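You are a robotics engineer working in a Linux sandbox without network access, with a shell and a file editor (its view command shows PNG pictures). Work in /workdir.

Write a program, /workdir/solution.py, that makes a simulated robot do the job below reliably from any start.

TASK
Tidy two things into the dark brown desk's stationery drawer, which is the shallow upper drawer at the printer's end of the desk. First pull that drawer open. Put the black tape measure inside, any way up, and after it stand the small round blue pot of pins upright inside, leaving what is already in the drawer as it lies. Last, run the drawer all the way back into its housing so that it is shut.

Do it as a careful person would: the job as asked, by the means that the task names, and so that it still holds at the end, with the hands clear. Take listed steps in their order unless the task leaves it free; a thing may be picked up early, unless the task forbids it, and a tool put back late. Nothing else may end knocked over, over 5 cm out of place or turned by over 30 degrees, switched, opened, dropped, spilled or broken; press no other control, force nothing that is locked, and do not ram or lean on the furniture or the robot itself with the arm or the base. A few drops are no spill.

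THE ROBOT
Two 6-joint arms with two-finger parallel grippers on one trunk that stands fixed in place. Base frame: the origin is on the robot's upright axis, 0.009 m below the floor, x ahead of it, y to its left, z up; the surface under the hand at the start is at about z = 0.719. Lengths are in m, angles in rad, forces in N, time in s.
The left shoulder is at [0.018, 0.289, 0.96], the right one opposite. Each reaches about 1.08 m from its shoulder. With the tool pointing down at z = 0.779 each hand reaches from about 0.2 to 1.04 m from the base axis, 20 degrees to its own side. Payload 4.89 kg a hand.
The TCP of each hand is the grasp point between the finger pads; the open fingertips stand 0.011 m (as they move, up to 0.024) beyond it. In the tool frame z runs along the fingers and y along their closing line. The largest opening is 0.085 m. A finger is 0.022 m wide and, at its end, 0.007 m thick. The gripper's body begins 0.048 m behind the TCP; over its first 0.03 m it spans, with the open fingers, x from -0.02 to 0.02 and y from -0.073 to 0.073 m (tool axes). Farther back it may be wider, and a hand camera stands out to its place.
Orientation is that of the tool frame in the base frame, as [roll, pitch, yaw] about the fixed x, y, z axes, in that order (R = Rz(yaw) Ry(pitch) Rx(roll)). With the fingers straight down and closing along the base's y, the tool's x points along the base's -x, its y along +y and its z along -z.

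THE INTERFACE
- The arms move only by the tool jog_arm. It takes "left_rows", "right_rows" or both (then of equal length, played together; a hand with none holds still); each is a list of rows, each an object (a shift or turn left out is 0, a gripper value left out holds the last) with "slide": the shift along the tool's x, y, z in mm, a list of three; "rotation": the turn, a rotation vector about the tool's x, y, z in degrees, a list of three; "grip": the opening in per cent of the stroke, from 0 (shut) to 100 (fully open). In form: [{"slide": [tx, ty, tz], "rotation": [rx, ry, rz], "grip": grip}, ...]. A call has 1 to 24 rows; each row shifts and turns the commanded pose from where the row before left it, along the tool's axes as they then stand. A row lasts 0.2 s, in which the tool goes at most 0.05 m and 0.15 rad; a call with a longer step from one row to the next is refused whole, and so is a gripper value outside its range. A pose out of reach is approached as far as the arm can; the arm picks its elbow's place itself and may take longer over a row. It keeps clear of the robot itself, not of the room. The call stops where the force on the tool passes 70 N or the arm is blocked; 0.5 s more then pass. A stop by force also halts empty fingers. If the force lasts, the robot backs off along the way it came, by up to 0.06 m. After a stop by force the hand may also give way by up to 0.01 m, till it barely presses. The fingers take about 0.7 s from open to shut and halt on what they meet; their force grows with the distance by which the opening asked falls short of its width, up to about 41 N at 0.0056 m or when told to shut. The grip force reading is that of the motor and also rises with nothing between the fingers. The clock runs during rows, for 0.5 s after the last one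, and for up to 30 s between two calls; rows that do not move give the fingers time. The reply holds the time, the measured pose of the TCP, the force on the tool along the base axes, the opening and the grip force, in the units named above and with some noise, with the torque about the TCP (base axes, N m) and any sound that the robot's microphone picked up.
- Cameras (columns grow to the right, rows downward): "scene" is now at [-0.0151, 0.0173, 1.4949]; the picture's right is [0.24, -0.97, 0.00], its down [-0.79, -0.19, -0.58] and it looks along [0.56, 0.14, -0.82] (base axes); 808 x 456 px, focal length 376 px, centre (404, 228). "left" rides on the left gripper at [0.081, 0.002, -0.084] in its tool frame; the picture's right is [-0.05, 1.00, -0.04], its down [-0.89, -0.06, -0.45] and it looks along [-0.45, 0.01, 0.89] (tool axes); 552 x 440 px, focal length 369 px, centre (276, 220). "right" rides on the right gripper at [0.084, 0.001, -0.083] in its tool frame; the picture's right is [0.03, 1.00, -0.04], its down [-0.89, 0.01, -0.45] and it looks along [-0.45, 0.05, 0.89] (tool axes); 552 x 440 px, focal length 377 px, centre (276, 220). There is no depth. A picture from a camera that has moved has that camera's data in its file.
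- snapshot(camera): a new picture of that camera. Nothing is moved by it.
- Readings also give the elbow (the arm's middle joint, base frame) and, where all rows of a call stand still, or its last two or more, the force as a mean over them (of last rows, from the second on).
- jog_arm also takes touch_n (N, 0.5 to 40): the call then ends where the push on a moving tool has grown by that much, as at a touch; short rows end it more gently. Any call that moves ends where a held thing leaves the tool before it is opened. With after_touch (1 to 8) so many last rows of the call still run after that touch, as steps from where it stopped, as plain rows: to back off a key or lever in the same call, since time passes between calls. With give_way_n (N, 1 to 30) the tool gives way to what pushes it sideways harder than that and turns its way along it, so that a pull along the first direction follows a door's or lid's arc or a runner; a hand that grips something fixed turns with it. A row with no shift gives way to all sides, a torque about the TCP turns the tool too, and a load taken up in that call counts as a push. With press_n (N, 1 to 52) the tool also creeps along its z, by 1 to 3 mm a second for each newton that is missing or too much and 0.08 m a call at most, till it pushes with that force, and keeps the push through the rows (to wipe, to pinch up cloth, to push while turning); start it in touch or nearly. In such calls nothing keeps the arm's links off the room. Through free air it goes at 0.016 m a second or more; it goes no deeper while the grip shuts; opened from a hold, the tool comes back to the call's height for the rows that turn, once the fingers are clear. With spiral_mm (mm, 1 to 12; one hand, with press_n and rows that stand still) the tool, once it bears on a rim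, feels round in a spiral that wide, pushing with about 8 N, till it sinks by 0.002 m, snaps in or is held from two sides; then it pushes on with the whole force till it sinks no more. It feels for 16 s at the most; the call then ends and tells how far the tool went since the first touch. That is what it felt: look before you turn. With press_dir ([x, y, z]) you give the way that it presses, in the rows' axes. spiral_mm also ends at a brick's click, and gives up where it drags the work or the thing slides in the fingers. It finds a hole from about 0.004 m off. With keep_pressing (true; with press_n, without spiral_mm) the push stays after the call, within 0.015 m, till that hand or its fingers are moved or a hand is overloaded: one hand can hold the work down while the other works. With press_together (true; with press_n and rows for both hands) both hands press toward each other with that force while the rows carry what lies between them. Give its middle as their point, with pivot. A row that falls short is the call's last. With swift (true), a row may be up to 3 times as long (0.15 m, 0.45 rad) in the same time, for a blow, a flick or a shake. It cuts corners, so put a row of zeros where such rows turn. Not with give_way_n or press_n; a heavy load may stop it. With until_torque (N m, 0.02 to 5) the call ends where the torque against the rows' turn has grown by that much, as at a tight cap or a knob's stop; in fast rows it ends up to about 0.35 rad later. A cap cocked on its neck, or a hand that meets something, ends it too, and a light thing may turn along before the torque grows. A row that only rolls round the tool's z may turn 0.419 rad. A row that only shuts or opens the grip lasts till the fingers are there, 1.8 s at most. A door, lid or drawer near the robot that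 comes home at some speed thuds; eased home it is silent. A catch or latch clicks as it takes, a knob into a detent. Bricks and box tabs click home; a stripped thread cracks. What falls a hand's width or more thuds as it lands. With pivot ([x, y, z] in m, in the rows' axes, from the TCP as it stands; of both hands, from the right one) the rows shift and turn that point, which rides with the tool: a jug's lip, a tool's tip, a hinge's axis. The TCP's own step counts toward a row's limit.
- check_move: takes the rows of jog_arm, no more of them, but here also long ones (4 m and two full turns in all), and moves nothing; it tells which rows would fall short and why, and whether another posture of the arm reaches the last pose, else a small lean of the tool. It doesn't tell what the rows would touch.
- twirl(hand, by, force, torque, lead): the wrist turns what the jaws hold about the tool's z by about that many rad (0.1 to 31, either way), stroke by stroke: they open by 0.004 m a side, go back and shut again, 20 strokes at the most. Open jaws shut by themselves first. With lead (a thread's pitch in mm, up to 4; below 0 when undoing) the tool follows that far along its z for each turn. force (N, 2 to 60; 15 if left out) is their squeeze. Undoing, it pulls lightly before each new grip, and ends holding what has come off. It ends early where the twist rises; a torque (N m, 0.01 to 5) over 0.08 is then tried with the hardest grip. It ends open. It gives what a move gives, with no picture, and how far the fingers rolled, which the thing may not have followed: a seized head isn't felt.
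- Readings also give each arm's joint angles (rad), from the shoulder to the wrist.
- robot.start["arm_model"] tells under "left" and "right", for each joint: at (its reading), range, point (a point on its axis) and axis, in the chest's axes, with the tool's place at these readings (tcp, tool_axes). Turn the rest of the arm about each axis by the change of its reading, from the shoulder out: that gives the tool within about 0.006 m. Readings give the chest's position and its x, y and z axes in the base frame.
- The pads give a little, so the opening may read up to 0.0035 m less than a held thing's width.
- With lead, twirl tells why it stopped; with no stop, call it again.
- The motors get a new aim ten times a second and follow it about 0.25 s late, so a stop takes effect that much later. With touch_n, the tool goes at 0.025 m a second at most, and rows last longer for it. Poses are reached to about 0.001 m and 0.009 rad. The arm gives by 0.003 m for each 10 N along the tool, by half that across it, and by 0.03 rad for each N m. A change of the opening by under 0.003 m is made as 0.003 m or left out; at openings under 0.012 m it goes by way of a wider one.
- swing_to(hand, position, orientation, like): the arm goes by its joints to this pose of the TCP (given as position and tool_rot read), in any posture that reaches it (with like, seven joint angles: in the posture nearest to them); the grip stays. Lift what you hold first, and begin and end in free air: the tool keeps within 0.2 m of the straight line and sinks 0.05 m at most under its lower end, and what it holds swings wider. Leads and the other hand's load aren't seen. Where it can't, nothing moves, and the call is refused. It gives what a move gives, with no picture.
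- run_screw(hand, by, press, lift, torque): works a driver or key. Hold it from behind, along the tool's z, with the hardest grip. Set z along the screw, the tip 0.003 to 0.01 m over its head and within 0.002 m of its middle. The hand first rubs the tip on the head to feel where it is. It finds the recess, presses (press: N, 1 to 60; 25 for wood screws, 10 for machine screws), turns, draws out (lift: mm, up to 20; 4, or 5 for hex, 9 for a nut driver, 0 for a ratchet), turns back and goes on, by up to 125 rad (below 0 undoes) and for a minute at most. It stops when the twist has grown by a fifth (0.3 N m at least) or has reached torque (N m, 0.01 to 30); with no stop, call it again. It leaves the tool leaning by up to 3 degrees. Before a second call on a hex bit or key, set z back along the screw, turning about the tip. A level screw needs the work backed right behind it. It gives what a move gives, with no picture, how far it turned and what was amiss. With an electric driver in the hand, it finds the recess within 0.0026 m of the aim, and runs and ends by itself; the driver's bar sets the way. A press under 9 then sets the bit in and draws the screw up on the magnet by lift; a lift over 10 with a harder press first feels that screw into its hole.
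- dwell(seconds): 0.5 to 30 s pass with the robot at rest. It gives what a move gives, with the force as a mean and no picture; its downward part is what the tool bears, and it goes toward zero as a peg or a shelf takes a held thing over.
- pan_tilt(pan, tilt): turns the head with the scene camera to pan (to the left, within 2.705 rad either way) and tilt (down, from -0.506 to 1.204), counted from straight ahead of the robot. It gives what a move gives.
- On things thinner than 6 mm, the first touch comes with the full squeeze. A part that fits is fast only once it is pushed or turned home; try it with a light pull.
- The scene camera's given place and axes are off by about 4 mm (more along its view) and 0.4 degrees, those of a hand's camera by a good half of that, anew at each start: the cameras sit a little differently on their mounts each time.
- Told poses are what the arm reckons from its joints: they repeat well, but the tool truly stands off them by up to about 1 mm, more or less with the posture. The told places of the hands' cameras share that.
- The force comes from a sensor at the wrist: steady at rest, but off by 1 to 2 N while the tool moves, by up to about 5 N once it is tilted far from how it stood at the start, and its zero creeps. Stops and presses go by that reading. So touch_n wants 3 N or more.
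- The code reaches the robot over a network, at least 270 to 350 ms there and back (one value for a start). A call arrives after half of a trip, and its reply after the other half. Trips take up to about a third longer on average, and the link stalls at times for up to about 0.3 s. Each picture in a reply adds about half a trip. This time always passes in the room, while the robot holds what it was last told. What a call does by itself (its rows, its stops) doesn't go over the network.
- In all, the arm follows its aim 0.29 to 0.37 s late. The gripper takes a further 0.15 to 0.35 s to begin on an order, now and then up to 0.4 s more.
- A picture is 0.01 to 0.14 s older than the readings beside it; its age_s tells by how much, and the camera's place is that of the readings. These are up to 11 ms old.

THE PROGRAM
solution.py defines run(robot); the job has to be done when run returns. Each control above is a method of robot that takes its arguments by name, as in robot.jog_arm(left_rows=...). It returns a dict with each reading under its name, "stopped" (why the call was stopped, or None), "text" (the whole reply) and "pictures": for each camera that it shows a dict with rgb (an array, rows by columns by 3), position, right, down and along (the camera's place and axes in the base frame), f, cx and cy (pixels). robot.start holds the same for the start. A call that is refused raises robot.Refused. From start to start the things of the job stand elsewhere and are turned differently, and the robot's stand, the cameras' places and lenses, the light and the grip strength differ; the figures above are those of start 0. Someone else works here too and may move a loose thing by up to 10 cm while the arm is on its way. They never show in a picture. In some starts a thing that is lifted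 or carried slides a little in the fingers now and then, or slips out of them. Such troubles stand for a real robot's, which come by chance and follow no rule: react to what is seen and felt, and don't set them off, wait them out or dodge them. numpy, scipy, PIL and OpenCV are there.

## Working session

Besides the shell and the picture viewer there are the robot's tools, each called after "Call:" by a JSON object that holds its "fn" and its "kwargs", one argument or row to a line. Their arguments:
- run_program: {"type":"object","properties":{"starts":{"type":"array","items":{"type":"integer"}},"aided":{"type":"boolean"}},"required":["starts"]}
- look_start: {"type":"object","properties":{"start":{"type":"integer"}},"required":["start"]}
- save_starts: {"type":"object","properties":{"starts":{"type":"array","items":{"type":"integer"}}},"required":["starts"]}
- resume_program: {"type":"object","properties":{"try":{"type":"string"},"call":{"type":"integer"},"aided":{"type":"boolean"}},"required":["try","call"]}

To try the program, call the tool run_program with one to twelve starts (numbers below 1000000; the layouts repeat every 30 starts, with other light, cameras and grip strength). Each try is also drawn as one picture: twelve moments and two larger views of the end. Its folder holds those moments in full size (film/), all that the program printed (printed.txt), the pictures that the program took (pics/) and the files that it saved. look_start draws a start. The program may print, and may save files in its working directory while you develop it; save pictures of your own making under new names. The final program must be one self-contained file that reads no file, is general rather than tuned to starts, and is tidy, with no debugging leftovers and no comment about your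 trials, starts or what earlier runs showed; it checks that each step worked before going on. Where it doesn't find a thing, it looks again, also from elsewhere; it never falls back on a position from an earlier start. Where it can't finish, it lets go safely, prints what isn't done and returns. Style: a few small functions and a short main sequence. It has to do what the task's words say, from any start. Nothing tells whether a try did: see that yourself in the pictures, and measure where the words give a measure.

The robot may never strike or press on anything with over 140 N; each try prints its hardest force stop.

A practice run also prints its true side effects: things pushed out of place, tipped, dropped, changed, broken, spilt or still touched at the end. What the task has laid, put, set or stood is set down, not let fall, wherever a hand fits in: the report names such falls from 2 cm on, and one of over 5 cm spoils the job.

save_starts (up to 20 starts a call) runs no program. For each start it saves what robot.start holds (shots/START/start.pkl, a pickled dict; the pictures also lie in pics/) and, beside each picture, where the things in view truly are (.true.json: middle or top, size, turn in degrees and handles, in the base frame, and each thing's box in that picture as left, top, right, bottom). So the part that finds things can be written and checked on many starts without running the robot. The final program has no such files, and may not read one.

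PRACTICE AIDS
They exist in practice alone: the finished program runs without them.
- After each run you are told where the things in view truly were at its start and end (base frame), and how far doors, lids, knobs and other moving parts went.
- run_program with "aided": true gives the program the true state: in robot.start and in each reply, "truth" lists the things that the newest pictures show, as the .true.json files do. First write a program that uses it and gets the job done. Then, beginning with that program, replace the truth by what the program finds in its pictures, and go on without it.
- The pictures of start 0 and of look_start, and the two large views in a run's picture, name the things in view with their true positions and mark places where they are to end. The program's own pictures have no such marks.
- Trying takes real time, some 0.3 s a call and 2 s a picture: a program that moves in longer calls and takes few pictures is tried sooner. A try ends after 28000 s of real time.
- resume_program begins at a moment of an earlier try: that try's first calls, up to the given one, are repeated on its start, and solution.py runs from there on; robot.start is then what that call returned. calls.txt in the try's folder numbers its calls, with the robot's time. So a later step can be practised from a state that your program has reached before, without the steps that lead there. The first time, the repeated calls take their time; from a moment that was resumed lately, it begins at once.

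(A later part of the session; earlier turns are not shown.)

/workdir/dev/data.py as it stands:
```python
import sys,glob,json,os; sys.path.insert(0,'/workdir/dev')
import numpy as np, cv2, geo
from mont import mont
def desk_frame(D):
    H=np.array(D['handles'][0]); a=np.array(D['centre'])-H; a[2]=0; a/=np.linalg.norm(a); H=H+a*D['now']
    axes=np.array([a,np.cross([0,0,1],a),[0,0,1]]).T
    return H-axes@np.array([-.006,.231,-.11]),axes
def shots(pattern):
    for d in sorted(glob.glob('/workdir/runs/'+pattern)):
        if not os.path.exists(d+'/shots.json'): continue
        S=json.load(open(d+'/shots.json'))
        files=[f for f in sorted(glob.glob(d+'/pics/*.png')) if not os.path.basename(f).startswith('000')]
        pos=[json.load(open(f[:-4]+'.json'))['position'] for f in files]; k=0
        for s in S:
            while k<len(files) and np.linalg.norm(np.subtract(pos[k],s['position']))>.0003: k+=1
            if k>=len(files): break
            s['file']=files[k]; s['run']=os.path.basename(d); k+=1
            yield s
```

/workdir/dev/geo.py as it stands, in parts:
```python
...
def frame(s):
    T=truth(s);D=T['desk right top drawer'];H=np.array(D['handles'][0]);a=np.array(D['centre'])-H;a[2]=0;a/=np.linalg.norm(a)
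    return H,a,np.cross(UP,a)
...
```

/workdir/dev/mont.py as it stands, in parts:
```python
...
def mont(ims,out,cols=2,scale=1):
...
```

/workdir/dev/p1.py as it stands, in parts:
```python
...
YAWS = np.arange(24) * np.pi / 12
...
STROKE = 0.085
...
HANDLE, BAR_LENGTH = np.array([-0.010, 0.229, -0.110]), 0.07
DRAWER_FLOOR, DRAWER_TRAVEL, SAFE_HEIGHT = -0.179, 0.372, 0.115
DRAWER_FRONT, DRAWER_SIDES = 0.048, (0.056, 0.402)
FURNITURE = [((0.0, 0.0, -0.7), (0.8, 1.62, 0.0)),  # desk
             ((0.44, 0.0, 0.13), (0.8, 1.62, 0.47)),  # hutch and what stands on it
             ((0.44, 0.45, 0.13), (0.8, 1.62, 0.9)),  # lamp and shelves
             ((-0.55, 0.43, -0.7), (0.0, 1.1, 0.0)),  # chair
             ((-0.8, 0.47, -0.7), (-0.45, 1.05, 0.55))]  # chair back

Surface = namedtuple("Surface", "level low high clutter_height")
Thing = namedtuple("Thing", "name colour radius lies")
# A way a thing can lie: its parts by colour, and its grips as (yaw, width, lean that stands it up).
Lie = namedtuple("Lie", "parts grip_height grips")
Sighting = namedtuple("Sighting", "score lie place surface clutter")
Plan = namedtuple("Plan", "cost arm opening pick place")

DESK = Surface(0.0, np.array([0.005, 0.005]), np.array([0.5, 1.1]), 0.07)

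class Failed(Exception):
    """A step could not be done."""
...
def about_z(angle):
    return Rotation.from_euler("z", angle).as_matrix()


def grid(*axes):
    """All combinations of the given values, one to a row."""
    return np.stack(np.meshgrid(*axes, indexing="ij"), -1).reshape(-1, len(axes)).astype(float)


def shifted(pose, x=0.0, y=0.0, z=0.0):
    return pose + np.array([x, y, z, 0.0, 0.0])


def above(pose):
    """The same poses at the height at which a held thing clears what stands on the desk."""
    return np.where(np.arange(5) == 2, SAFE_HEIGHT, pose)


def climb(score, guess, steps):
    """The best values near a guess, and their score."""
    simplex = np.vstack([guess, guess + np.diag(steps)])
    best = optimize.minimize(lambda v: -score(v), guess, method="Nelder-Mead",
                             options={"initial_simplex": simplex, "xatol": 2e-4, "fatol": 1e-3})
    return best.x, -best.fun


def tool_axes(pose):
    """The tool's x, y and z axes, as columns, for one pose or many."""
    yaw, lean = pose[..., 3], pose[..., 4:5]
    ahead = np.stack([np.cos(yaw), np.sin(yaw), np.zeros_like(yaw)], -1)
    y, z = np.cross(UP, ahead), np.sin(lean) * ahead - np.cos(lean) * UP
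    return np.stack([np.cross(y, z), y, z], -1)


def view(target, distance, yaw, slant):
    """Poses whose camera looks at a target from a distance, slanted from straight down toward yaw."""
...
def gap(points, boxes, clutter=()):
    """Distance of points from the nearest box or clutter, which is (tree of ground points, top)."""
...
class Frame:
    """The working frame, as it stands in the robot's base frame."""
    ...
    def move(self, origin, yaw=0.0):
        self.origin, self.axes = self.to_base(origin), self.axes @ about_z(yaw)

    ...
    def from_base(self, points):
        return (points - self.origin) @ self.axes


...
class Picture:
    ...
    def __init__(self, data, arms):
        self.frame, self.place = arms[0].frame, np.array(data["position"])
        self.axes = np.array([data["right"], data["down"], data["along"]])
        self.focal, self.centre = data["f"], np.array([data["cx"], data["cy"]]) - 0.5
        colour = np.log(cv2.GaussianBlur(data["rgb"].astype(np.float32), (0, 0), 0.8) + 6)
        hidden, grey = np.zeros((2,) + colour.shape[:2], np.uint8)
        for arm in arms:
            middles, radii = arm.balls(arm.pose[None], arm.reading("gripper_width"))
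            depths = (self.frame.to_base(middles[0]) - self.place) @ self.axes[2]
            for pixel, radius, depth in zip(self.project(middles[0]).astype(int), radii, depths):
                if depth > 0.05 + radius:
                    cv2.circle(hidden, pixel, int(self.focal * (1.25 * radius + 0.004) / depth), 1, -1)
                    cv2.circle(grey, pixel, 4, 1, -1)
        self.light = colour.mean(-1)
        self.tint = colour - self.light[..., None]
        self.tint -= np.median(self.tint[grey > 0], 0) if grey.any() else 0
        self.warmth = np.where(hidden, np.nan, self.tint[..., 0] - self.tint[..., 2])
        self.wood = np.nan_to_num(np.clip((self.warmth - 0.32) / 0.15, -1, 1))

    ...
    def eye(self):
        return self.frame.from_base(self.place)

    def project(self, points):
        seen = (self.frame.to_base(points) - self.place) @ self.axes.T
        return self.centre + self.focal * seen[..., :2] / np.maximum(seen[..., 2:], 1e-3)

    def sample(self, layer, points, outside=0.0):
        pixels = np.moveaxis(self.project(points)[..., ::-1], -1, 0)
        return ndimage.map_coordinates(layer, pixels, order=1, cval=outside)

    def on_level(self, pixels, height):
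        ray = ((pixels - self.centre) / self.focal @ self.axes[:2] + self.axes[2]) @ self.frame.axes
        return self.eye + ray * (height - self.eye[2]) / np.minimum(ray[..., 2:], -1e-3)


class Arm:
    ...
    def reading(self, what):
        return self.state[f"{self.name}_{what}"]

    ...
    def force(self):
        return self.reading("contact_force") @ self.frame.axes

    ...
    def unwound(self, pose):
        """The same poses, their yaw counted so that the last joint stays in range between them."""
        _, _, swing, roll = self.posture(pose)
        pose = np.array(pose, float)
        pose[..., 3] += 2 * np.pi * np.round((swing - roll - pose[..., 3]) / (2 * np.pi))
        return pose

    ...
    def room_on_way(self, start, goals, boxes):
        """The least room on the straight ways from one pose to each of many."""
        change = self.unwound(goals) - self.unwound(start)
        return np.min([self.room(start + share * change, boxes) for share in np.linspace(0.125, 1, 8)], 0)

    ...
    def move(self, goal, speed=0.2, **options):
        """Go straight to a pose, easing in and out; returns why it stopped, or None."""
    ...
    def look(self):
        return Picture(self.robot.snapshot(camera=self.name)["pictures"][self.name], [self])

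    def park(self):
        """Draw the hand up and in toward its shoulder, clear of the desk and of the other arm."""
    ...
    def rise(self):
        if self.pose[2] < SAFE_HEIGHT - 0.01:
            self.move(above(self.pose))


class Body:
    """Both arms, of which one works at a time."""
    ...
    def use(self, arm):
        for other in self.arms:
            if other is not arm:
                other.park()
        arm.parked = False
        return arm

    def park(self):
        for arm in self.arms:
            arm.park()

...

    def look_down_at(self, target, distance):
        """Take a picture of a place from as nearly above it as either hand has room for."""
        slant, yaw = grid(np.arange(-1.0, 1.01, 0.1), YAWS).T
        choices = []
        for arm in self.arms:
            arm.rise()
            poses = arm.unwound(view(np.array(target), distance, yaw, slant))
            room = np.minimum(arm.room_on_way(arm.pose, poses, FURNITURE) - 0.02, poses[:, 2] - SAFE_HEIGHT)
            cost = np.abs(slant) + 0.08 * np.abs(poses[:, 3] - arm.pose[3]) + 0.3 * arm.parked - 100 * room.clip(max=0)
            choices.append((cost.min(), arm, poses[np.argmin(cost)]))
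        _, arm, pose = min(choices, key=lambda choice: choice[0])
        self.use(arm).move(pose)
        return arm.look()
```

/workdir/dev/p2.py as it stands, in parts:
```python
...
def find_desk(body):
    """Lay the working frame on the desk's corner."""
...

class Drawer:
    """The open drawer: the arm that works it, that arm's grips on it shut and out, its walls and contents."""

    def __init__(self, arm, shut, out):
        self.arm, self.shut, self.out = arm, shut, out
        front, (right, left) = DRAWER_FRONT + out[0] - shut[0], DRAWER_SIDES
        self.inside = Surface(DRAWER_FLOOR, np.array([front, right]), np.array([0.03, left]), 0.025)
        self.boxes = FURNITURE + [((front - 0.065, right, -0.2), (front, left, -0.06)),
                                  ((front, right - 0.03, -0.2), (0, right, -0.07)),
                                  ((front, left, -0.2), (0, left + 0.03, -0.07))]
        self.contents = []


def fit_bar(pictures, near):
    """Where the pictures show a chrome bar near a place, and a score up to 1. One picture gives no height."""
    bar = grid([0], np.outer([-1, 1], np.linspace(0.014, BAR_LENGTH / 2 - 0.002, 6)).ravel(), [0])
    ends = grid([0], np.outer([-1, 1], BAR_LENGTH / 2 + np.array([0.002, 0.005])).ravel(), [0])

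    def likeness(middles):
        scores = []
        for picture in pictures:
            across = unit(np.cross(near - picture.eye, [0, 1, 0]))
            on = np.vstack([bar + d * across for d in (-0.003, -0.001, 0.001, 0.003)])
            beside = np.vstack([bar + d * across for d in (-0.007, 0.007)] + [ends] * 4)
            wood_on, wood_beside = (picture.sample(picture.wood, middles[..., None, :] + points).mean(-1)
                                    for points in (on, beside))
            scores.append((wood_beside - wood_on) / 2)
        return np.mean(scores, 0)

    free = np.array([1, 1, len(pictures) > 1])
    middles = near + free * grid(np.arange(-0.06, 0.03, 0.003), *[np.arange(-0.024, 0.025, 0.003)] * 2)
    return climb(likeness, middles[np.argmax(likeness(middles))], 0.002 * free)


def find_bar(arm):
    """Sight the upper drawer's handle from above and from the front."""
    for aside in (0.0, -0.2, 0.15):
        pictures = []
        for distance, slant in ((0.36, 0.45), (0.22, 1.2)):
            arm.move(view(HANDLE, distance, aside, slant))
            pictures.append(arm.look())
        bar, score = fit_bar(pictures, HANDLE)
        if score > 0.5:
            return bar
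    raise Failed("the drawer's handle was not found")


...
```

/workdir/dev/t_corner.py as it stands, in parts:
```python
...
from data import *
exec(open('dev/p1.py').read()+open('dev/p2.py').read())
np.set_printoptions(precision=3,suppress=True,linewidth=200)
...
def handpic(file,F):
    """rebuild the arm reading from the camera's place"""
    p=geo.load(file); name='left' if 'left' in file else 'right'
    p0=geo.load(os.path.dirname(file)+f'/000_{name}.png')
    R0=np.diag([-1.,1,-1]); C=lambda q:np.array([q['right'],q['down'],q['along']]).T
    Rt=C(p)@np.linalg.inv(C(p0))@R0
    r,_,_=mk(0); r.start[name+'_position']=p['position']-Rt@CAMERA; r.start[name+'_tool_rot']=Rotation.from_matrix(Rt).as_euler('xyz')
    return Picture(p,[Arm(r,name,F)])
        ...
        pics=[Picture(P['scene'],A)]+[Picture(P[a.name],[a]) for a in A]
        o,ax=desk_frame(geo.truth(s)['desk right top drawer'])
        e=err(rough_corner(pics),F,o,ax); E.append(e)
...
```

View /tmp/a.png

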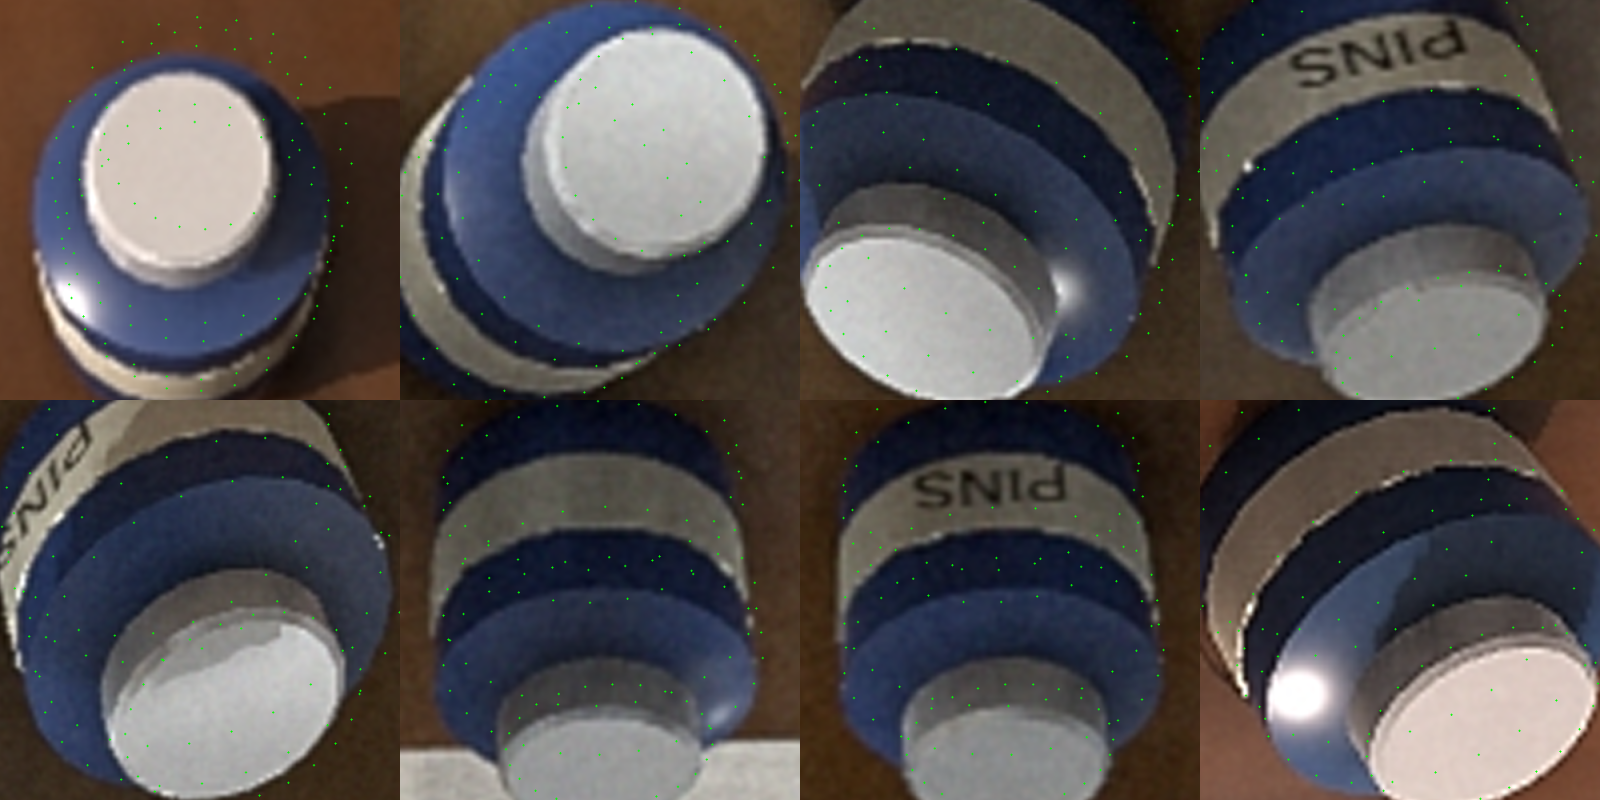

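View /tmp/b.png

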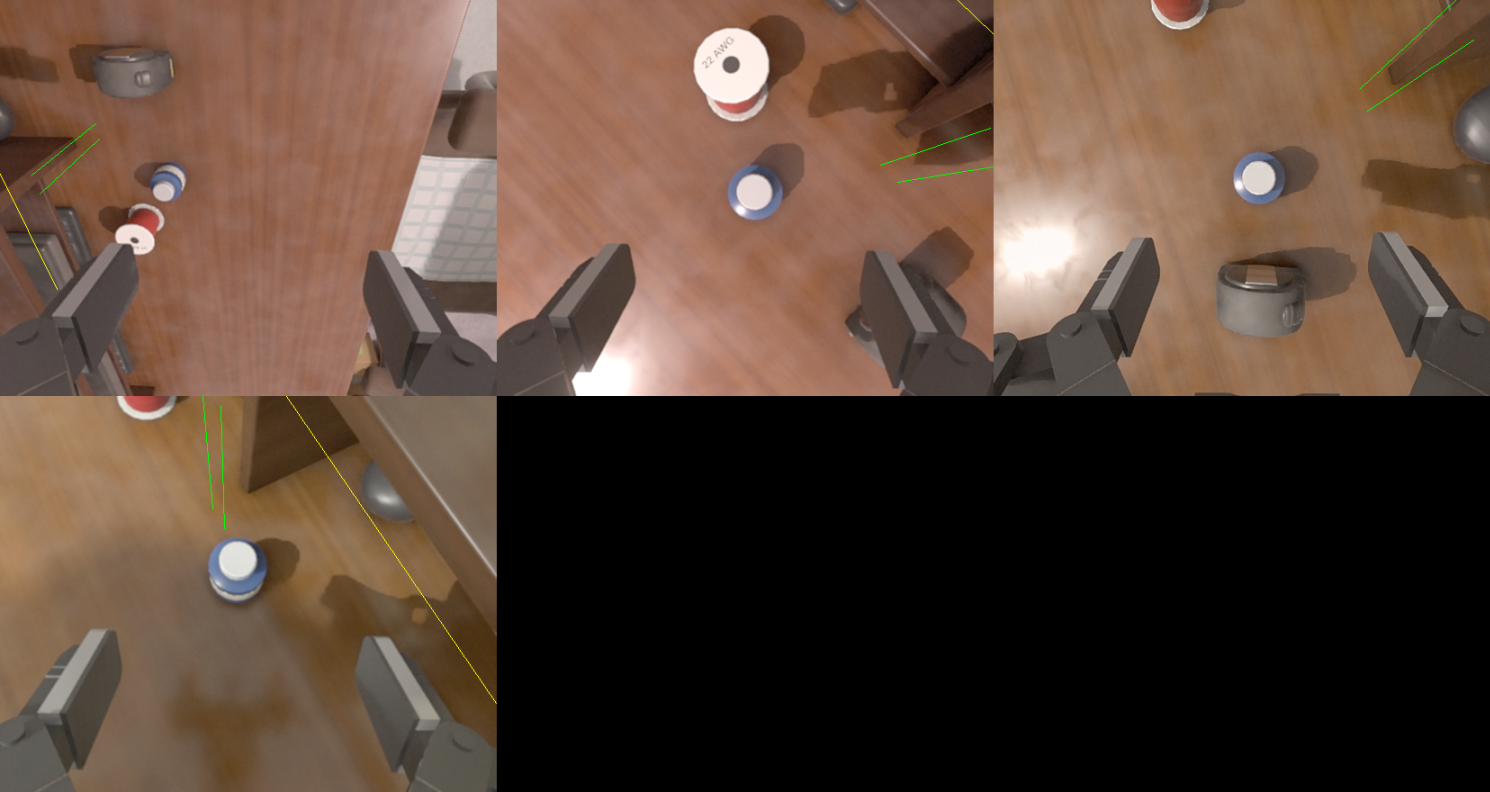

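```bash
cd /workdir && python3 - <<'E'
import re
p=open('dev/p1.py').read()
p=p.replace('''             ((0.44, 0.0, 0.13), (0.8, 1.62, 0.47)),  # hutch and what stands on it
''','''             ((0.44, 0.0, 0.13), (0.8, 1.62, 0.47)),  # hutch and what stands on it
             ((0.43, 0.0, 0.0), (0.8, 0.04, 0.15)),  # hutch's end board
             ((0.43, 0.455, 0.0), (0.8, 0.49, 0.15)),  # hutch's middle board
''')
p=p.replace('''Thing = namedtuple("Thing", "name colour radius lies")
# A way a thing can lie: its parts by colour, and its grips as (yaw, width, lean that stands it up).
''','''Thing = namedtuple("Thing", "name radius lies")
# A way a thing can lie: its parts as (colour, points), and its grips as (yaw, width, lean that stands it up).
''')
p=p.replace('"cost arm opening pick place"','"cost arm width pick place"')
p=p.replace("DESK = Surface(0.0, np.array([0.005, 0.005]), np.array([0.5, 1.1]), 0.07)","DESK = Surface(0.0, np.array([0.01, 0.01]), np.array([0.52, 1.1]), 0.07)")
p=p.replace("DRAWER_FRONT, DRAWER_SIDES = 0.048, (0.056, 0.402)","DRAWER_FRONT, DRAWER_SIDES, HUTCH_FRONT = 0.048, (0.056, 0.402), 0.43")
p=p.replace('''    def look_down_at(self, target, distance):
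        """Take a picture of a place from as nearly above it as either hand has room for."""''','''    def look_down_at(self, target, height):
        """Take a picture of a place from as nearly above it as either hand has room for."""''')
p=p.replace("view(np.array(target), distance, yaw, slant))","view(np.array(target), height - target[2], yaw, slant))")
open('dev/p1.py','w').write(p)

p=open('dev/p2.py').read()
a=p.index('class Drawer:'); b=p.index('def fit_bar')
p=p[:a]+'''class Drawer:
    """The open drawer: the arm that works it, that arm's grip on it, its walls and its contents."""

    def __init__(self, arm, grip):
        self.arm, self.grip, self.contents = arm, grip, []
        front, (right, left) = DRAWER_FRONT + grip[0] - bar_grip(HANDLE)[0], DRAWER_SIDES
        self.inside = Surface(DRAWER_FLOOR, np.array([front, right]), np.array([0.03, left]), 0.025)
        self.middle = (self.inside.low + self.inside.high) / 2
        self.boxes = FURNITURE + [((front - 0.065, right, -0.2), (front, left, -0.06)),
                                  ((front, right - 0.03, -0.2), (0, right, -0.07)),
                                  ((front, left, -0.2), (0, left + 0.03, -0.07)),
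                                  ((front, right, -0.2), (0, left, DRAWER_FLOOR))]


'''+p[b:]
a=p.index('def find_bar')
p=p[:a]+'''def find_bar(arm, near, views=((0.36, 0.45), (0.22, 1.2))):
    """Sight the upper drawer's handle from the front, from each (distance, slant)."""
    for aside in (0.0, -0.2, 0.15):
        pictures = []
        for distance, slant in views:
            arm.move(view(near, distance, aside, slant))
            pictures.append(arm.look())
        bar, score = fit_bar(pictures, near)
        if score > 0.5:
            return bar
    raise Failed("the drawer's handle was not found")


def bar_grip(bar):
    return np.r_[bar + [-0.005, 0, 0.005], 0, 0.5]


def holds_bar(arm):
    return abs(arm.reading("gripper_width") - BAR_LENGTH) < 0.005


def take_bar(arm, grip):
    """Come down over the handle and pinch it by its ends, trying beside the aim if that misses."""
    for x, y in ((0, 0), (-0.003, 0.005), (-0.003, -0.005), (0.006, 0)):
        aim = shifted(grip, x, y)
        arm.move(shifted(aim, x=-0.015, z=0.025))
        if not arm.move(aim, touch_n=5):
            arm.grip(0)
            if holds_bar(arm):
                return True
            arm.grip(STROKE)
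    return False


def release_bar(arm):
    arm.grip(STROKE)
    arm.move(shifted(arm.pose, x=-0.012, z=0.035))


def run_drawer(arm, grip, travel):
    """Take the handle and run the drawer till it stands that far out, sighting the handle anew if it is lost."""
    for _ in range(4):
        if take_bar(arm, grip):
            arm.move(np.r_[bar_grip(HANDLE)[0] - travel, arm.pose[1:]], speed=0.09, give_way_n=6)
            if holds_bar(arm):
                return
        release_bar(arm)
        grip = bar_grip(find_bar(arm, np.r_[arm.pose[0] + 0.045, HANDLE[1:]], [(0.25, 0.7)]))
    raise Failed("the drawer's handle could not be held")


def open_drawer(body):
    """Pull the drawer out with the arm that can draw it farthest, and see what lies in it."""
    travels = np.linspace(0.03, DRAWER_TRAVEL, 58)
    way = bar_grip(HANDLE) - np.outer(travels, [1, 0, 0, 0, 0])
    reach = {arm: travels[np.minimum.accumulate(arm.room(way, FURNITURE)) > 0.005].max(initial=0)
             for arm in body.arms}
    arm = body.use(max(body.arms, key=reach.get))
    bar = find_bar(arm, HANDLE)
    body.frame.move((bar - HANDLE) * [0, 1, 1])
    run_drawer(arm, bar_grip(np.r_[bar[0], HANDLE[1:]]), reach[arm])
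    drawer = Drawer(arm, arm.pose)
    release_bar(arm)
    if drawer.grip[0] > -0.25:
        raise Failed("the drawer did not open")
    for aside in (-0.07, 0.07):
        picture = body.look_down_at((*drawer.middle + [0.03, aside], DRAWER_FLOOR), 0.27)
        drawer.contents.append(clutter(picture, drawer.inside))
    return drawer


def shut_drawer(body, drawer):
    """Push the drawer back by its handle, ease it home till it bears on its stop, and see that it stays."""
    arm, grip = body.use(drawer.arm), drawer.grip
    arm.move(above(grip))
    for _ in range(3):
        run_drawer(arm, grip, 0.015)
        drag = -arm.force[0]
        for _ in range(20):
            if arm.move(shifted(arm.pose, x=0.0025)) or -arm.force[0] > drag + 14:
                break
        release_bar(arm)
        bar = find_bar(arm, HANDLE)
        if bar[0] > HANDLE[0] - 0.01:
            return
        grip = bar_grip(bar)
    raise Failed("the drawer did not go all the way in")


'''
open('dev/p2.py','w').write(p)
E
cat > dev/p3.py <<'E'
# ---------------------------------------------------------------- finding the things

def rings(*levels):
    """Points round an upright axis, for each (radius, height)."""
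    return np.array([(r * np.cos(a), r * np.sin(a), z) for r, z in levels for a in YAWS])


def on_side(points, height):
    """An upright shape laid over with its top toward x and its axis at a height."""
    return points[:, ::-1] + [-0.019, 0, height]


def placed(points, place, level):
    return points @ about_z(place[2]).T + [*place[:2], level]


CASE = rings((0.024, -0.001), (0.034, 0.004), (0.034, 0.034), (0.024, 0.039))
STANDING_CASE = np.vstack([on_side(CASE, 0.034)[:, [1, 0, 2]], grid([-0.033, 0.033], [-0.015, 0.015], [0.002])])
JAR = [("blue", rings((0.02, 0.0), (0.02, 0.01))), ("label", rings((0.02, 0.01), (0.02, 0.022))),
       ("blue", rings((0.02, 0.022), (0.02, 0.031), (0.0125, 0.037))),
       ("white", rings((0.0125, 0.037), (0.0125, 0.045)))]

TAPE = Thing("tape measure", 0.04, [
    Lie([("dark", STANDING_CASE)], 0.03, [(k * np.pi / 2, 0.07 if k % 2 else 0.035, 0) for k in range(4)]),
    Lie([("dark", CASE)], 0.021, [(yaw, 0.07, 0) for yaw in YAWS])])
POT = Thing("pot of pins", 0.021, [
    Lie(JAR, 0.022, [(yaw, 0.04, 0) for yaw in YAWS]),
    Lie([(colour, on_side(points, 0.02)) for colour, points in JAR], 0.022,
        [(0, 0.04, np.pi / 2), (np.pi, 0.04, -np.pi / 2)])])


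def surface_pixels(picture, surface):
    """Where each pixel's ray meets a surface's level, and whether that is on the surface."""
    ground = picture.on_level(np.dstack(np.indices(picture.wood.shape)[::-1]), surface.level)[..., :2]
    return ground, np.all((ground > surface.low) & (ground < surface.high), -1)


def colours(picture, on_surface):
    """How well each pixel suits the colours of the things, from -1 to 1."""
    plain = -picture.wood
    blue = np.nan_to_num(np.clip((-picture.warmth - 0.2) / 0.2, 0, 1))
    bright = np.clip((picture.light - np.median(picture.light[on_surface]) - 0.55) / 0.2, 0, 1)
    layers = {"dark": np.minimum(plain, 1 - 2 * np.maximum(blue, bright)),
              "blue": np.minimum(plain, 1.3 * blue - 0.3),
              "label": np.minimum(0.5 + 0.5 * plain, 1 - 2 * blue),
              "white": np.minimum(plain, 0.6 + 0.4 * bright - 1.6 * blue)}
    return {name: np.where(on_surface | (blue > 0), layer, layer.clip(max=0.3)) for name, layer in layers.items()}


def paint(canvas, pixels, value):
    """Fill the outline of a convex shape."""
    return cv2.fillConvexPoly(canvas, cv2.convexHull(np.int32(16 * pixels.clip(-4000, 4000))), value, shift=4)


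def fit_lie(picture, layers, lie, pixel, level):
    """Fit a thing, lying one way, to the colours round a pixel; returns a score up to 1 and (x, y, yaw)."""
    middle = picture.on_level(pixel, level + lie.grip_height)
    size = 0.09 * picture.focal / np.linalg.norm(middle - picture.eye)
    zoom = 80 / size
    crops = [cv2.warpAffine(layers[colour], zoom * np.c_[np.eye(2), size - pixel], (160, 160))
             for colour, _ in lie.parts]

    def drawn(place):
        canvas = np.zeros((160, 160), np.uint8)
        for index, (_, points) in enumerate(lie.parts, 1):
            paint(canvas, zoom * (picture.project(placed(points, place, level)) + size - pixel), index)
        return canvas

    def gain(place):
        parts = drawn(place)
        return sum(crop[parts == index].sum() for index, crop in enumerate(crops, 1))

    guesses = sorted(grid(middle[:1], middle[1:2], YAWS), key=gain)[-4:]
    place, best = max((climb(gain, guess, [0.006, 0.006, 0.15]) for guess in guesses), key=lambda fit: fit[1])
    away = ndimage.distance_transform_edt(drawn(place) == 0)
    return (best / np.sum(away == 0) - crops[0][(away > 2) & (away < 8)].mean()) / 2, place


def spot(picture, thing, surface, least):
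    """The best sighting of a thing on a surface, if its score is over the least. The hutch is left alone."""
    on_surface = surface_pixels(picture, surface)[1]
    if not on_surface.any():
        return None
    layers = colours(picture, on_surface)
    mask = ndimage.binary_opening((layers[thing.lies[0].parts[0][0]] > 0.6) & on_surface)
    _, _, stats, middles = cv2.connectedComponentsWithStats(np.uint8(ndimage.binary_closing(mask, iterations=4)))
    fits = [(*fit_lie(picture, layers, lie, middles[blob], surface.level), lie)
            for blob in 1 + np.argsort(-stats[1:, 4])[:6] if stats[blob, 4] > 60 for lie in thing.lies]
    fits = [(score, place, lie) for score, place, lie in fits if score > least and place[0] < HUTCH_FRONT]
    if not fits:
        return None
    score, place, lie = max(fits, key=lambda fit: fit[0] + 0.03 * (fit[2] is thing.lies[0]))
    outline = picture.project(placed(np.vstack([points for _, points in lie.parts]), place, surface.level))
    own = ndimage.binary_dilation(paint(np.zeros(mask.shape, np.uint8), outline, 1), iterations=12)
    return Sighting(score, lie, place, surface, clutter(picture, surface, own))


def clutter(picture, surface, apart=False):
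    """What else lies on a surface. Glare on the polished desk is told from things by its soft edge."""
    ground, on_surface = surface_pixels(picture, surface)
    redness = picture.tint[..., 0] - picture.tint[..., 1]
    mask = picture.wood < 0
    if surface is DESK:
        mask &= ndimage.morphological_gradient(picture.wood, 5) > 1.3
    else:
        mask |= redness > np.median(redness[on_surface]) + 0.25
    blobs = ndimage.label(ndimage.binary_fill_holes(mask & on_surface) & np.logical_not(apart), np.ones((3, 3)))[0]
    mask = (blobs > 0) & (np.bincount(blobs.ravel())[blobs] > 25)
    return cKDTree(np.unique(np.round(ground[mask] / 0.003), axis=0) * 0.003), surface.level + surface.clutter_height


def search(body, thing, drawer, last=None):
    """Look for a thing where it last was, over the desk and in the drawer, and make sure of it from close by."""
    places = [(0.22, 0.24), (0.22, 0.55), drawer.middle, (0.33, 0.12), (0.1, 0.4), (0.3, 0.75)]
    for height in (0.45, 0.34):
        for place in places if last is None else [last[:2], *places]:
            surface = DESK if place[0] > 0 else drawer.inside
            seen = spot(body.look_down_at((*place, surface.level), height), thing, surface, 0.5)
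            seen = seen and spot(body.look_down_at((*seen.place[:2], surface.level), 0.28), thing, surface, 0.7)
            if seen:
                return seen
    raise Failed(f"the {thing.name} was not found")


E
cat > dev/p4.py <<'E'
# ---------------------------------------------------------------- moving the things

def gripping(points, yaws, lean):
    """Poses that have given points between the pads, just beyond the tool's centre point."""
    poses = np.array([[*point, yaw, lean] for point in points for yaw in yaws])
    poses[:, :3] -= 0.008 * tool_axes(poses)[..., 2]
    return poses


def opening_for(width):
    return min(width + 0.028, STROKE)


def shortfall(room, wanted=0.012):
    """The cost of having less room than wanted; endless where there is next to none."""
    return np.where(room > 0.002, 300 * np.maximum(wanted - room, 0), np.inf)


def room_to_descend(arm, poses, boxes, piles, width):
    return np.min([arm.room(poses + share * (above(poses) - poses), boxes, piles, opening_for(width))
                   for share in (0, 0.2, 0.5, 1)], 0)


def free_spots(thing, drawer):
    """The places on the drawer's floor with most room round the thing, and that room."""
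    spots = grid(*map(np.arange, drawer.inside.low, drawer.inside.high, (0.015, 0.015)), [DRAWER_FLOOR + 0.02])
    walls = [(low, high) for low, high in drawer.boxes if high[2] > DRAWER_FLOOR]
    room = gap(spots, walls, drawer.contents) - thing.radius
    best = np.argsort(-room)[:40]
    return spots[best, :2], room[best]


def carrying_way(pick, place):
    """From above one pose to above another, keeping over the desk or the drawer."""
    middle = (pick + place) / 2
    if pick[0] > 0:
        middle[:2] = max(middle[0], 0.05), place[1]
    return above(np.array([pick, middle, place]))


def plans(arm, thing, seen, drawer):
    """Ever better ways for an arm to take a thing and stand it in the drawer."""
    spots, margins = free_spots(thing, drawer)
    height, (x, y, yaw), best = seen.lie.grip_height, seen.place, np.inf
    for lean in sorted(np.arange(-1.1, 0.81, 0.1), key=abs):
        for width, righting in {grip[1:] for grip in seen.lie.grips}:
            turns = [yaw + grip[0] for grip in seen.lie.grips if grip[1:] == (width, righting)]
            picks = arm.unwound(gripping([(x, y, seen.surface.level + height)], turns, lean))
            pick_cost = shortfall(room_to_descend(arm, picks, drawer.boxes, [seen.clutter], width))
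            pick_cost += abs(lean) + 20 * width + 0.1 * np.abs(picks[:, 3:] - arm.pose[3:]).sum(1) + 0.5 * arm.parked
            if pick_cost.min() >= best:
                continue
            places = arm.unwound(gripping(np.c_[spots, [DRAWER_FLOOR + height] * len(spots)], YAWS, lean + righting))
            place_cost = shortfall(room_to_descend(arm, places, drawer.boxes, drawer.contents, width))
            place_cost += np.repeat(shortfall(margins, 0.025) / 3, len(YAWS))
            cost = pick_cost[:, None] + place_cost + 0.1 * np.abs(picks[:, None, 3] - places[:, 3])
            for i, j in zip(*np.unravel_index(np.argsort(cost, axis=None)[:60:3], cost.shape)):
                way = carrying_way(picks[i], places[j])
                if cost[i, j] < best and arm.room_on_way(way[:-1], way[1:], FURNITURE).min() > 0:
                    best = cost[i, j]
                    yield Plan(best, arm, width, picks[i], places[j])


def holding(arm):
    return 0.015 < arm.reading("gripper_width") < STROKE - 0.004


def take(arm, pick, width):
    """Come down round a thing and grip it; returns whether it lies between the pads as it should."""
    arm.grip(opening_for(width))
    if not arm.move(pick, touch_n=5) and abs(arm.grip(0) - width) < 0.009:
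        return True
    withdraw(arm, width)
    return False


def withdraw(arm, width):
    arm.grip(opening_for(width))
    arm.move(shifted(arm.pose, z=0.06), speed=0.08)
    arm.rise()
    arm.grip(STROKE)


def carry(arm, pick, place, width):
    """Bring a held thing to its place and lower it till it bears; returns whether it got there in the hand."""
    for pose in (*carrying_way(pick, place), shifted(place, z=0.035)):
        if holding(arm):
            arm.move(pose, speed=0.15)
    arrived = holding(arm) and arm.move(shifted(place, z=-0.02), speed=0.016, touch_n=4) and holding(arm)
    withdraw(arm, width)
    return arrived


def unmoved(one, other):
    return other is not None and np.linalg.norm(one.place[:2] - other.place[:2]) < 0.012


def put_away(body, thing, drawer):
    """Move a thing into the drawer, over again if need be, till it is seen to stand where it was set down."""
    before, seen = None, search(body, thing, drawer)
    for _ in range(10):
        ways = [plan for arm in body.arms for plan in plans(arm, thing, seen, drawer)]
        if not ways:
            raise Failed(f"no hand has room to move the {thing.name}")
        _, arm, width, pick, place = min(ways, key=lambda plan: plan.cost)
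        body.use(arm).move(above(pick))
        there = unmoved(seen, spot(arm.look(), thing, seen.surface, 0.5)) or unmoved(seen, before)
        arrived = there and take(arm, pick, width) and carry(arm, pick, place, width)
        before, seen = seen, search(body, thing, drawer, arm.pose)
        if seen.surface is drawer.inside:
            drawer.contents.append(seen.clutter)
            if arrived and not seen.lie.grips[0][2]:
                low, high = seen.place[:2] - thing.radius, seen.place[:2] + thing.radius
                drawer.boxes.append(((*low, DRAWER_FLOOR), (*high, DRAWER_FLOOR + 0.07)))
                return
    raise Failed(f"the {thing.name} could not be put in the drawer")


def run(robot):
    body = Body(robot)
    find_desk(body)
    drawer = open_drawer(body)
    put_away(body, TAPE, drawer)
    put_away(body, POT, drawer)
    shut_drawer(body, drawer)
    body.park()
E
cat > dev/t_spot.py <<'E'
import sys,time; sys.path.insert(0,'dev')
from t_corner import *
exec(open('dev/p3.py').read())
E={}
for s in shots(sys.argv[1]):
    if s['tag'] in('handle','corner0'): continue
    F=Frame(); F.origin,F.axes=desk_frame(s['truth']['desk right top drawer']); p=handpic(s['file'],F)
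    for th in (TAPE,POT):
        if s['tag']=='drawer':
            D=Drawer(None,bar_grip(HANDLE)-[s['truth']['desk right top drawer']['now'],0,0,0,0]); r=spot(p,th,D.inside,.2)
            if r: print('DRAWER',s['file'][14:],th.name,round(r.score,2),r.place)
            continue
        t=s['truth'][th.name]; c=F.from_base(t['centre']); uv=p.project(c); ty=np.radians(t['yaw'])-np.arctan2(F.axes[1,0],F.axes[0,0])
        vis=30<uv[0]<522 and 30<uv[1]<410 and np.isfinite(p.warmth[int(uv[1])-20:int(uv[1])+20,int(uv[0])-20:int(uv[0])+20]).all()
        d=np.linalg.norm(c-p.eye)
        t0=time.time(); r=spot(p,th,DESK,.45); tag=f"{s['file'][14:]} {s['tag']} {th.name[:4]} vis={vis} d={d:.2f} sl={np.arccos((p.eye-c)[2]/d):.2f}"
        if r is None:
            if vis: print('MISS',tag)
            continue
        e=(r.place[:2]-c[:2])*1000; ey=(np.degrees(r.place[2]-ty)+90)%180-90 if th is TAPE else 0; lie=[l is r.lie for l in th.lies].index(True)
        if np.linalg.norm(e)>8 or abs(ey)>8 or lie: print('BAD',tag,e.round(),round(ey),'lie',lie,round(r.score,2),r.place[:2])
        elif vis: E.setdefault((th.name,s['tag']==th.name),[]).append([*e,ey,r.score,time.time()-t0])
for k,v in E.items(): print(k,len(v),np.mean(v,0),np.std(v,0),np.min(v,0))
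E
time python3 dev/t_spot.py '00[89]*'
```

```text
DRAWER 008_start32/pics/038_right.png tape measure 0.53 [-0.239  0.138  5.54 ]
DRAWER 008_start32/pics/038_right.png pot of pins 0.39 [-0.262  0.329  4.803]
DRAWER 008_start32/pics/041_right.png tape measure 0.74 [-0.229  0.144  2.327]
DRAWER 008_start32/pics/041_right.png pot of pins 0.38 [-0.181  0.225  5.408]
DRAWER 008_start35/pics/038_right.png tape measure 0.6 [-0.241  0.138 -0.218]
DRAWER 008_start35/pics/038_right.png pot of pins 0.25 [-0.219  0.3    4.698]
DRAWER 008_start35/pics/041_right.png tape measure 0.28 [-0.232  0.118  1.185]
DRAWER 008_start35/pics/041_right.png pot of pins 0.24 [-0.193  0.216  4.659]
DRAWER 008_start47/pics/041_left.png tape measure 0.5 [-0.252  0.145  2.971]
DRAWER 008_start47/pics/041_left.png pot of pins 0.31 [-0.251  0.314  1.632]
DRAWER 008_start47/pics/044_left.png tape measure 0.63 [-0.036  0.13   1.436]
DRAWER 008_start47/pics/044_left.png pot of pins 0.39 [-0.208  0.225  5.311]
DRAWER 008_start58/pics/037_right.png tape measure 0.81 [-0.252  0.136  0.603]
DRAWER 008_start58/pics/037_right.png pot of pins 0.39 [-0.174  0.222  4.64 ]
DRAWER 008_start58/pics/040_right.png tape measure 0.59 [-0.164  0.298 -0.025]
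DRAWER 008_start58/pics/040_right.png pot of pins 0.4 [-0.172  0.222  4.649]
BAD 009_start33/pics/013_right.png survey tape vis=True d=0.56 sl=1.05 [-6. -5.] 17 lie 0 0.82 [0.305 0.681]
BAD 009_start33/pics/015_right.png tape measure tape vis=True d=0.55 sl=1.05 [-5. -4.] 16 lie 0 0.82 [0.305 0.682]
BAD 009_start33/pics/017_right.png pot of pins tape vis=True d=0.55 sl=1.05 [-7. -5.] 21 lie 0 0.8 [0.303 0.682]
BAD 009_start37/pics/033_right.png round tape measure tape vis=True d=0.27 sl=0.89 [24. 58.] -61 lie 0 0.49 [0.115 0.31 ]
MISS 009_start40/pics/031_right.png round tape measure tape vis=True d=0.27 sl=0.90
MISS 009_start40/pics/034_right.png round tape measure tape vis=True d=0.27 sl=0.90
MISS 009_start51/pics/020_right.png round tape measure tape vis=True d=0.27 sl=0.88
MISS 009_start51/pics/023_right.png round tape measure pot  vis=True d=0.20 sl=0.40
BAD 009_start51/pics/030_right.png round tape measure tape vis=True d=0.27 sl=0.88 [-3.  1.] -58 lie 0 0.6 [0.098 0.199]
MISS 009_start54/pics/020_right.png round tape measure tape vis=True d=0.27 sl=0.88
MISS 009_start54/pics/028_right.png round tape measure tape vis=True d=0.27 sl=0.88
BAD 009_start54/pics/030_right.png round tape measure tape vis=True d=0.27 sl=0.89 [2. 4.] 36 lie 0 0.48 [0.236 0.234]
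('pot of pins', False) 34 [0.211 0.313 0.    0.794 0.324] [2.469 2.704 0.    0.08  0.101] [-6.089 -5.658  0.     0.615  0.199]
('tape measure', True) 11 [-0.296 -0.639  0.673  0.805  0.312] [2.609 1.843 1.464 0.151 0.073] [-3.621 -3.782 -1.342  0.458  0.167]
('tape measure', False) 31 [-0.028  0.71   0.638  0.734  0.289] [1.943 2.512 1.826 0.118 0.078] [-3.842 -3.904 -2.201  0.546  0.117]
('pot of pins', True) 11 [-0.975 -0.757  0.     0.798  0.201] [1.865 1.991 0.    0.112 0.008] [-3.673 -2.943  0.     0.526  0.191]<string>:76: RuntimeWarning: invalid value encountered in scalar divide

real	0m50.404s
user	0m49.186s
sys	0m1.199s
```

```bash
cd /workdir && cat > /tmp/v.py <<'E'
import sys; sys.path.insert(0,'dev')
from t_corner import *
exec(open('dev/p3.py').read())
ims=[]
for s in shots('00[89]*'):
    if s['tag'] not in('tape measure','pot of pins'): continue
    th=TAPE if s['tag']=='tape measure' else POT
    F=Frame(); F.origin,F.axes=desk_frame(s['truth']['desk right top drawer']); p=handpic(s['file'],F)
    c=F.from_base(s['truth'][th.name]['centre']); u,v=p.project(c).astype(int); on=surface_pixels(p,DESK)[1]
    r=spot(p,th,DESK,.3); L=colours(p,on)
    sl=np.s_[v-90:v+90,u-90:u+90]; cs=np.s_[v-12:v+12,u-12:u+12]
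    print(s['run'],th.name[:4],round(r.score,2),'warm thing',np.nanpercentile(p.warmth[cs],[10,50,90]),'wood',np.nanpercentile(p.warmth[on],[10,50,90]),'light',np.median(p.light[cs])-np.median(p.light[on]))
    if r.score<.76:
        g=lambda a:cv2.cvtColor(np.uint8(127+127*a[sl]),cv2.COLOR_GRAY2BGR)
        ims+=[cv2.imread(s['file'])[sl],g(np.nan_to_num(p.warmth).clip(-1,1)),g(p.wood),g(L[th.lies[0].parts[0][0]])]
mont(ims,'/tmp/a.png',8,1.1)
E
python3 /tmp/v.py
```

```text
008_start32 tape 0.95 warm thing [-0.085 -0.07  -0.058] wood [0.098 0.624 0.925] light 0.23952198
008_start32 pot  0.84 warm thing [-0.167 -0.162 -0.158] wood [0.167 0.602 0.775] light 1.0769119
008_start35 tape 0.7 warm thing [-0.037 -0.021 -0.001] wood [0.244 0.555 0.738] light 0.19514894
008_start35 pot  0.83 warm thing [-0.147 -0.141 -0.126] wood [0.341 0.525 0.673] light 1.1769109
008_start47 tape 0.46 warm thing [-0.196 -0.178 -0.165] wood [0.1   0.438 0.732] light 0.15387774
008_start47 pot  0.53 warm thing [-0.304 -0.3   -0.297] wood [0.189 0.432 0.684] light 1.0313482
008_start58 tape 0.8 warm thing [-0.077 -0.064 -0.049] wood [0.31  0.693 1.044] light -0.027365685
008_start58 pot  0.92 warm thing [-0.127 -0.122 -0.118] wood [0.481 0.7   0.933] light 1.1943874
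009_start33 tape 0.82 warm thing [-0.019  0.009  0.1  ] wood [0.381 0.552 0.832] light -0.28288198
009_start33 pot  0.38 warm thing [-0.133 -0.13  -0.123] wood [0.374 0.543 0.806] light 1.0521917
009_start37 tape 0.88 warm thing [-0.053 -0.036 -0.025] wood [0.264 0.569 0.789] light 0.047885418
009_start37 pot  0.79 warm thing [-0.122 -0.118 -0.114] wood [0.256 0.524 0.786] light 0.9897742
009_start39 tape 0.86 warm thing [-0.018 -0.002  0.012] wood [0.152 0.643 0.87 ] light 0.23065424
009_start39 pot  0.82 warm thing [-0.151 -0.136 -0.131] wood [0.049 0.618 0.912] light 1.0708718
009_start40 tape 0.94 warm thing [-0.022  0.004  0.03 ] wood [0.227 0.482 0.648] light 0.023152351
009_start40 pot  0.79 warm thing [-0.187 -0.162 -0.141] wood [0.345 0.532 0.717] light 1.16785
009_start46 tape 0.93 warm thing [-0.045 -0.031 -0.017] wood [0.308 0.698 0.896] light 0.27128077
009_start46 pot  0.94 warm thing [-0.114 -0.105 -0.096] wood [0.319 0.58  0.765] light 1.0155106
009_start51 tape 0.78 warm thing [-0.06  -0.046 -0.026] wood [0.278 0.488 0.688] light 0.0064940453
009_start51 pot  0.86 warm thing [-0.147 -0.141 -0.137] wood [0.255 0.481 0.659] light 1.2772689
009_start53 tape 0.94 warm thing [-0.127 -0.117 -0.105] wood [-0.07   0.646  0.958] light 0.20858479
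009_start53 pot  0.66 warm thing [-0.326 -0.323 -0.32 ] wood [0.335 0.525 0.799] light 1.1027765
009_start54 tape 0.61 warm thing [-0.094 -0.077 -0.054] wood [0.307 0.47  0.814] light 0.05339384
009_start54 pot  0.8 warm thing [-0.27  -0.2   -0.197] wood [0.342 0.604 0.968] light 1.3117876<string>:76: RuntimeWarning: invalid value encountered in scalar divide
```

View /tmp/a.png

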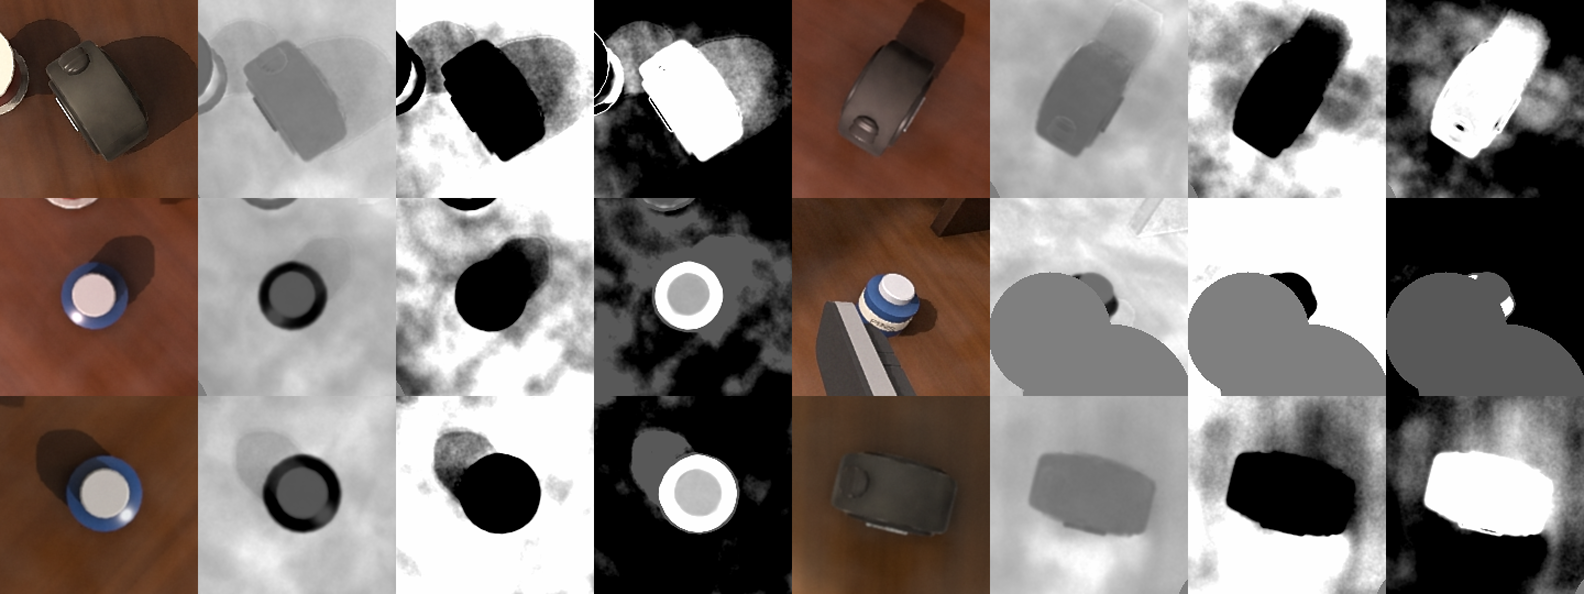

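```bash
cd /workdir && cat > /tmp/v.py <<'E'
import sys; sys.path.insert(0,'dev')
from t_corner import *
exec(open('dev/p3.py').read())
ims=[];R=[]
for s in shots('00[89]*'):
    if s['tag'] not in('tape measure','pot of pins','survey','drawer','corner1'): continue
    F=Frame(); F.origin,F.axes=desk_frame(s['truth']['desk right top drawer']); p=handpic(s['file'],F)
    rgb=cv2.imread(s['file'])[...,::-1]; col=np.log(cv2.GaussianBlur(rgb.astype(np.float32),(0,0),.8)+6); raw=col[...,0]-col[...,2]
    ref=np.nanmedian(raw-p.warmth); hid=np.isnan(p.warmth); sm=cv2.GaussianBlur(raw,(0,0),2)
    out=[]
    for n,h,r in(('tape measure',.064,.008),('pot of pins',.045,.005)):
        c=F.from_base(s['truth'][n]['centre']); pts=rings((r,h),(r/2,h))+[*c[:2],0]; w=p.sample(p.warmth,pts,np.nan); out.append(np.median(w)+ref)
    row=[ref,*np.percentile(sm[hid],[3,10,25]),*out]; R.append(row)
    if s['run'][-2:] in('47','53','35','54'): print(s['run'],s['tag'][:6],np.array(row))
R=np.array(R)
for k in range(4): print(k,'tape',np.nanpercentile(R[:,4]-R[:,k],[0,10,50,90,100]),'cap',np.nanpercentile(R[:,5]-R[:,k],[0,10,50,90,100]))
E
python3 /tmp/v.py
```

```text
008_start35 corner [0.29  0.132 0.153 0.18    nan 0.143]
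008_start35 survey [0.256 0.148 0.174 0.19    nan 0.142]
008_start35 survey [0.229 0.146 0.188 0.211 0.243   nan]
008_start35 tape m [0.27  0.113 0.201 0.243 0.244   nan]
008_start35 pot of [0.236 0.132 0.204 0.229   nan 0.094]
008_start35 drawer [0.355 0.162 0.177 0.189   nan   nan]
008_start35 drawer [0.303 0.172 0.184 0.195   nan   nan]
008_start47 corner [0.279 0.139 0.149 0.165   nan   nan]
008_start47 survey [0.305 0.135 0.145 0.162   nan   nan]
008_start47 survey [0.298 0.157 0.181 0.2   0.243 0.123]
008_start47 tape m [0.423 0.186 0.238 0.264 0.248 0.124]
008_start47 pot of [0.424 0.001 0.213 0.261   nan 0.125]
008_start47 drawer [0.246 0.029 0.043 0.07    nan   nan]
008_start47 drawer [0.182 0.02  0.054 0.097   nan   nan]
009_start53 corner [0.178 0.077 0.088 0.124   nan   nan]
009_start53 survey [0.253 0.079 0.086 0.119   nan   nan]
009_start53 survey [0.199 0.084 0.099 0.133 0.148 0.07 ]
009_start53 tape m [0.267 0.064 0.117 0.154 0.18    nan]
009_start53 pot of [0.386 0.11  0.136 0.193   nan 0.062]
009_start54 corner [0.252 0.059 0.096 0.12  0.182   nan]
009_start54 survey [0.164 0.089 0.117 0.14  0.177   nan]
009_start54 survey [0.153 0.111 0.129 0.146   nan   nan]
009_start54 tape m [0.252 0.126 0.163 0.192 0.177   nan]
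009_start54 pot of [0.227 0.102 0.132 0.173   nan 0.027]
0 tape [-0.175 -0.073 -0.038  0.028  0.052] cap [-0.324 -0.195 -0.123 -0.081 -0.021]
1 tape [0.016 0.041 0.097 0.188 0.292] cap [-0.075 -0.058 -0.017  0.035  0.124]
2 tape [-0.012  0.018  0.052  0.106  0.142] cap [-0.13  -0.102 -0.039 -0.012  0.022]
3 tape [-0.043 -0.015  0.025  0.077  0.119] cap [-0.15  -0.136 -0.077 -0.049 -0.015]
```

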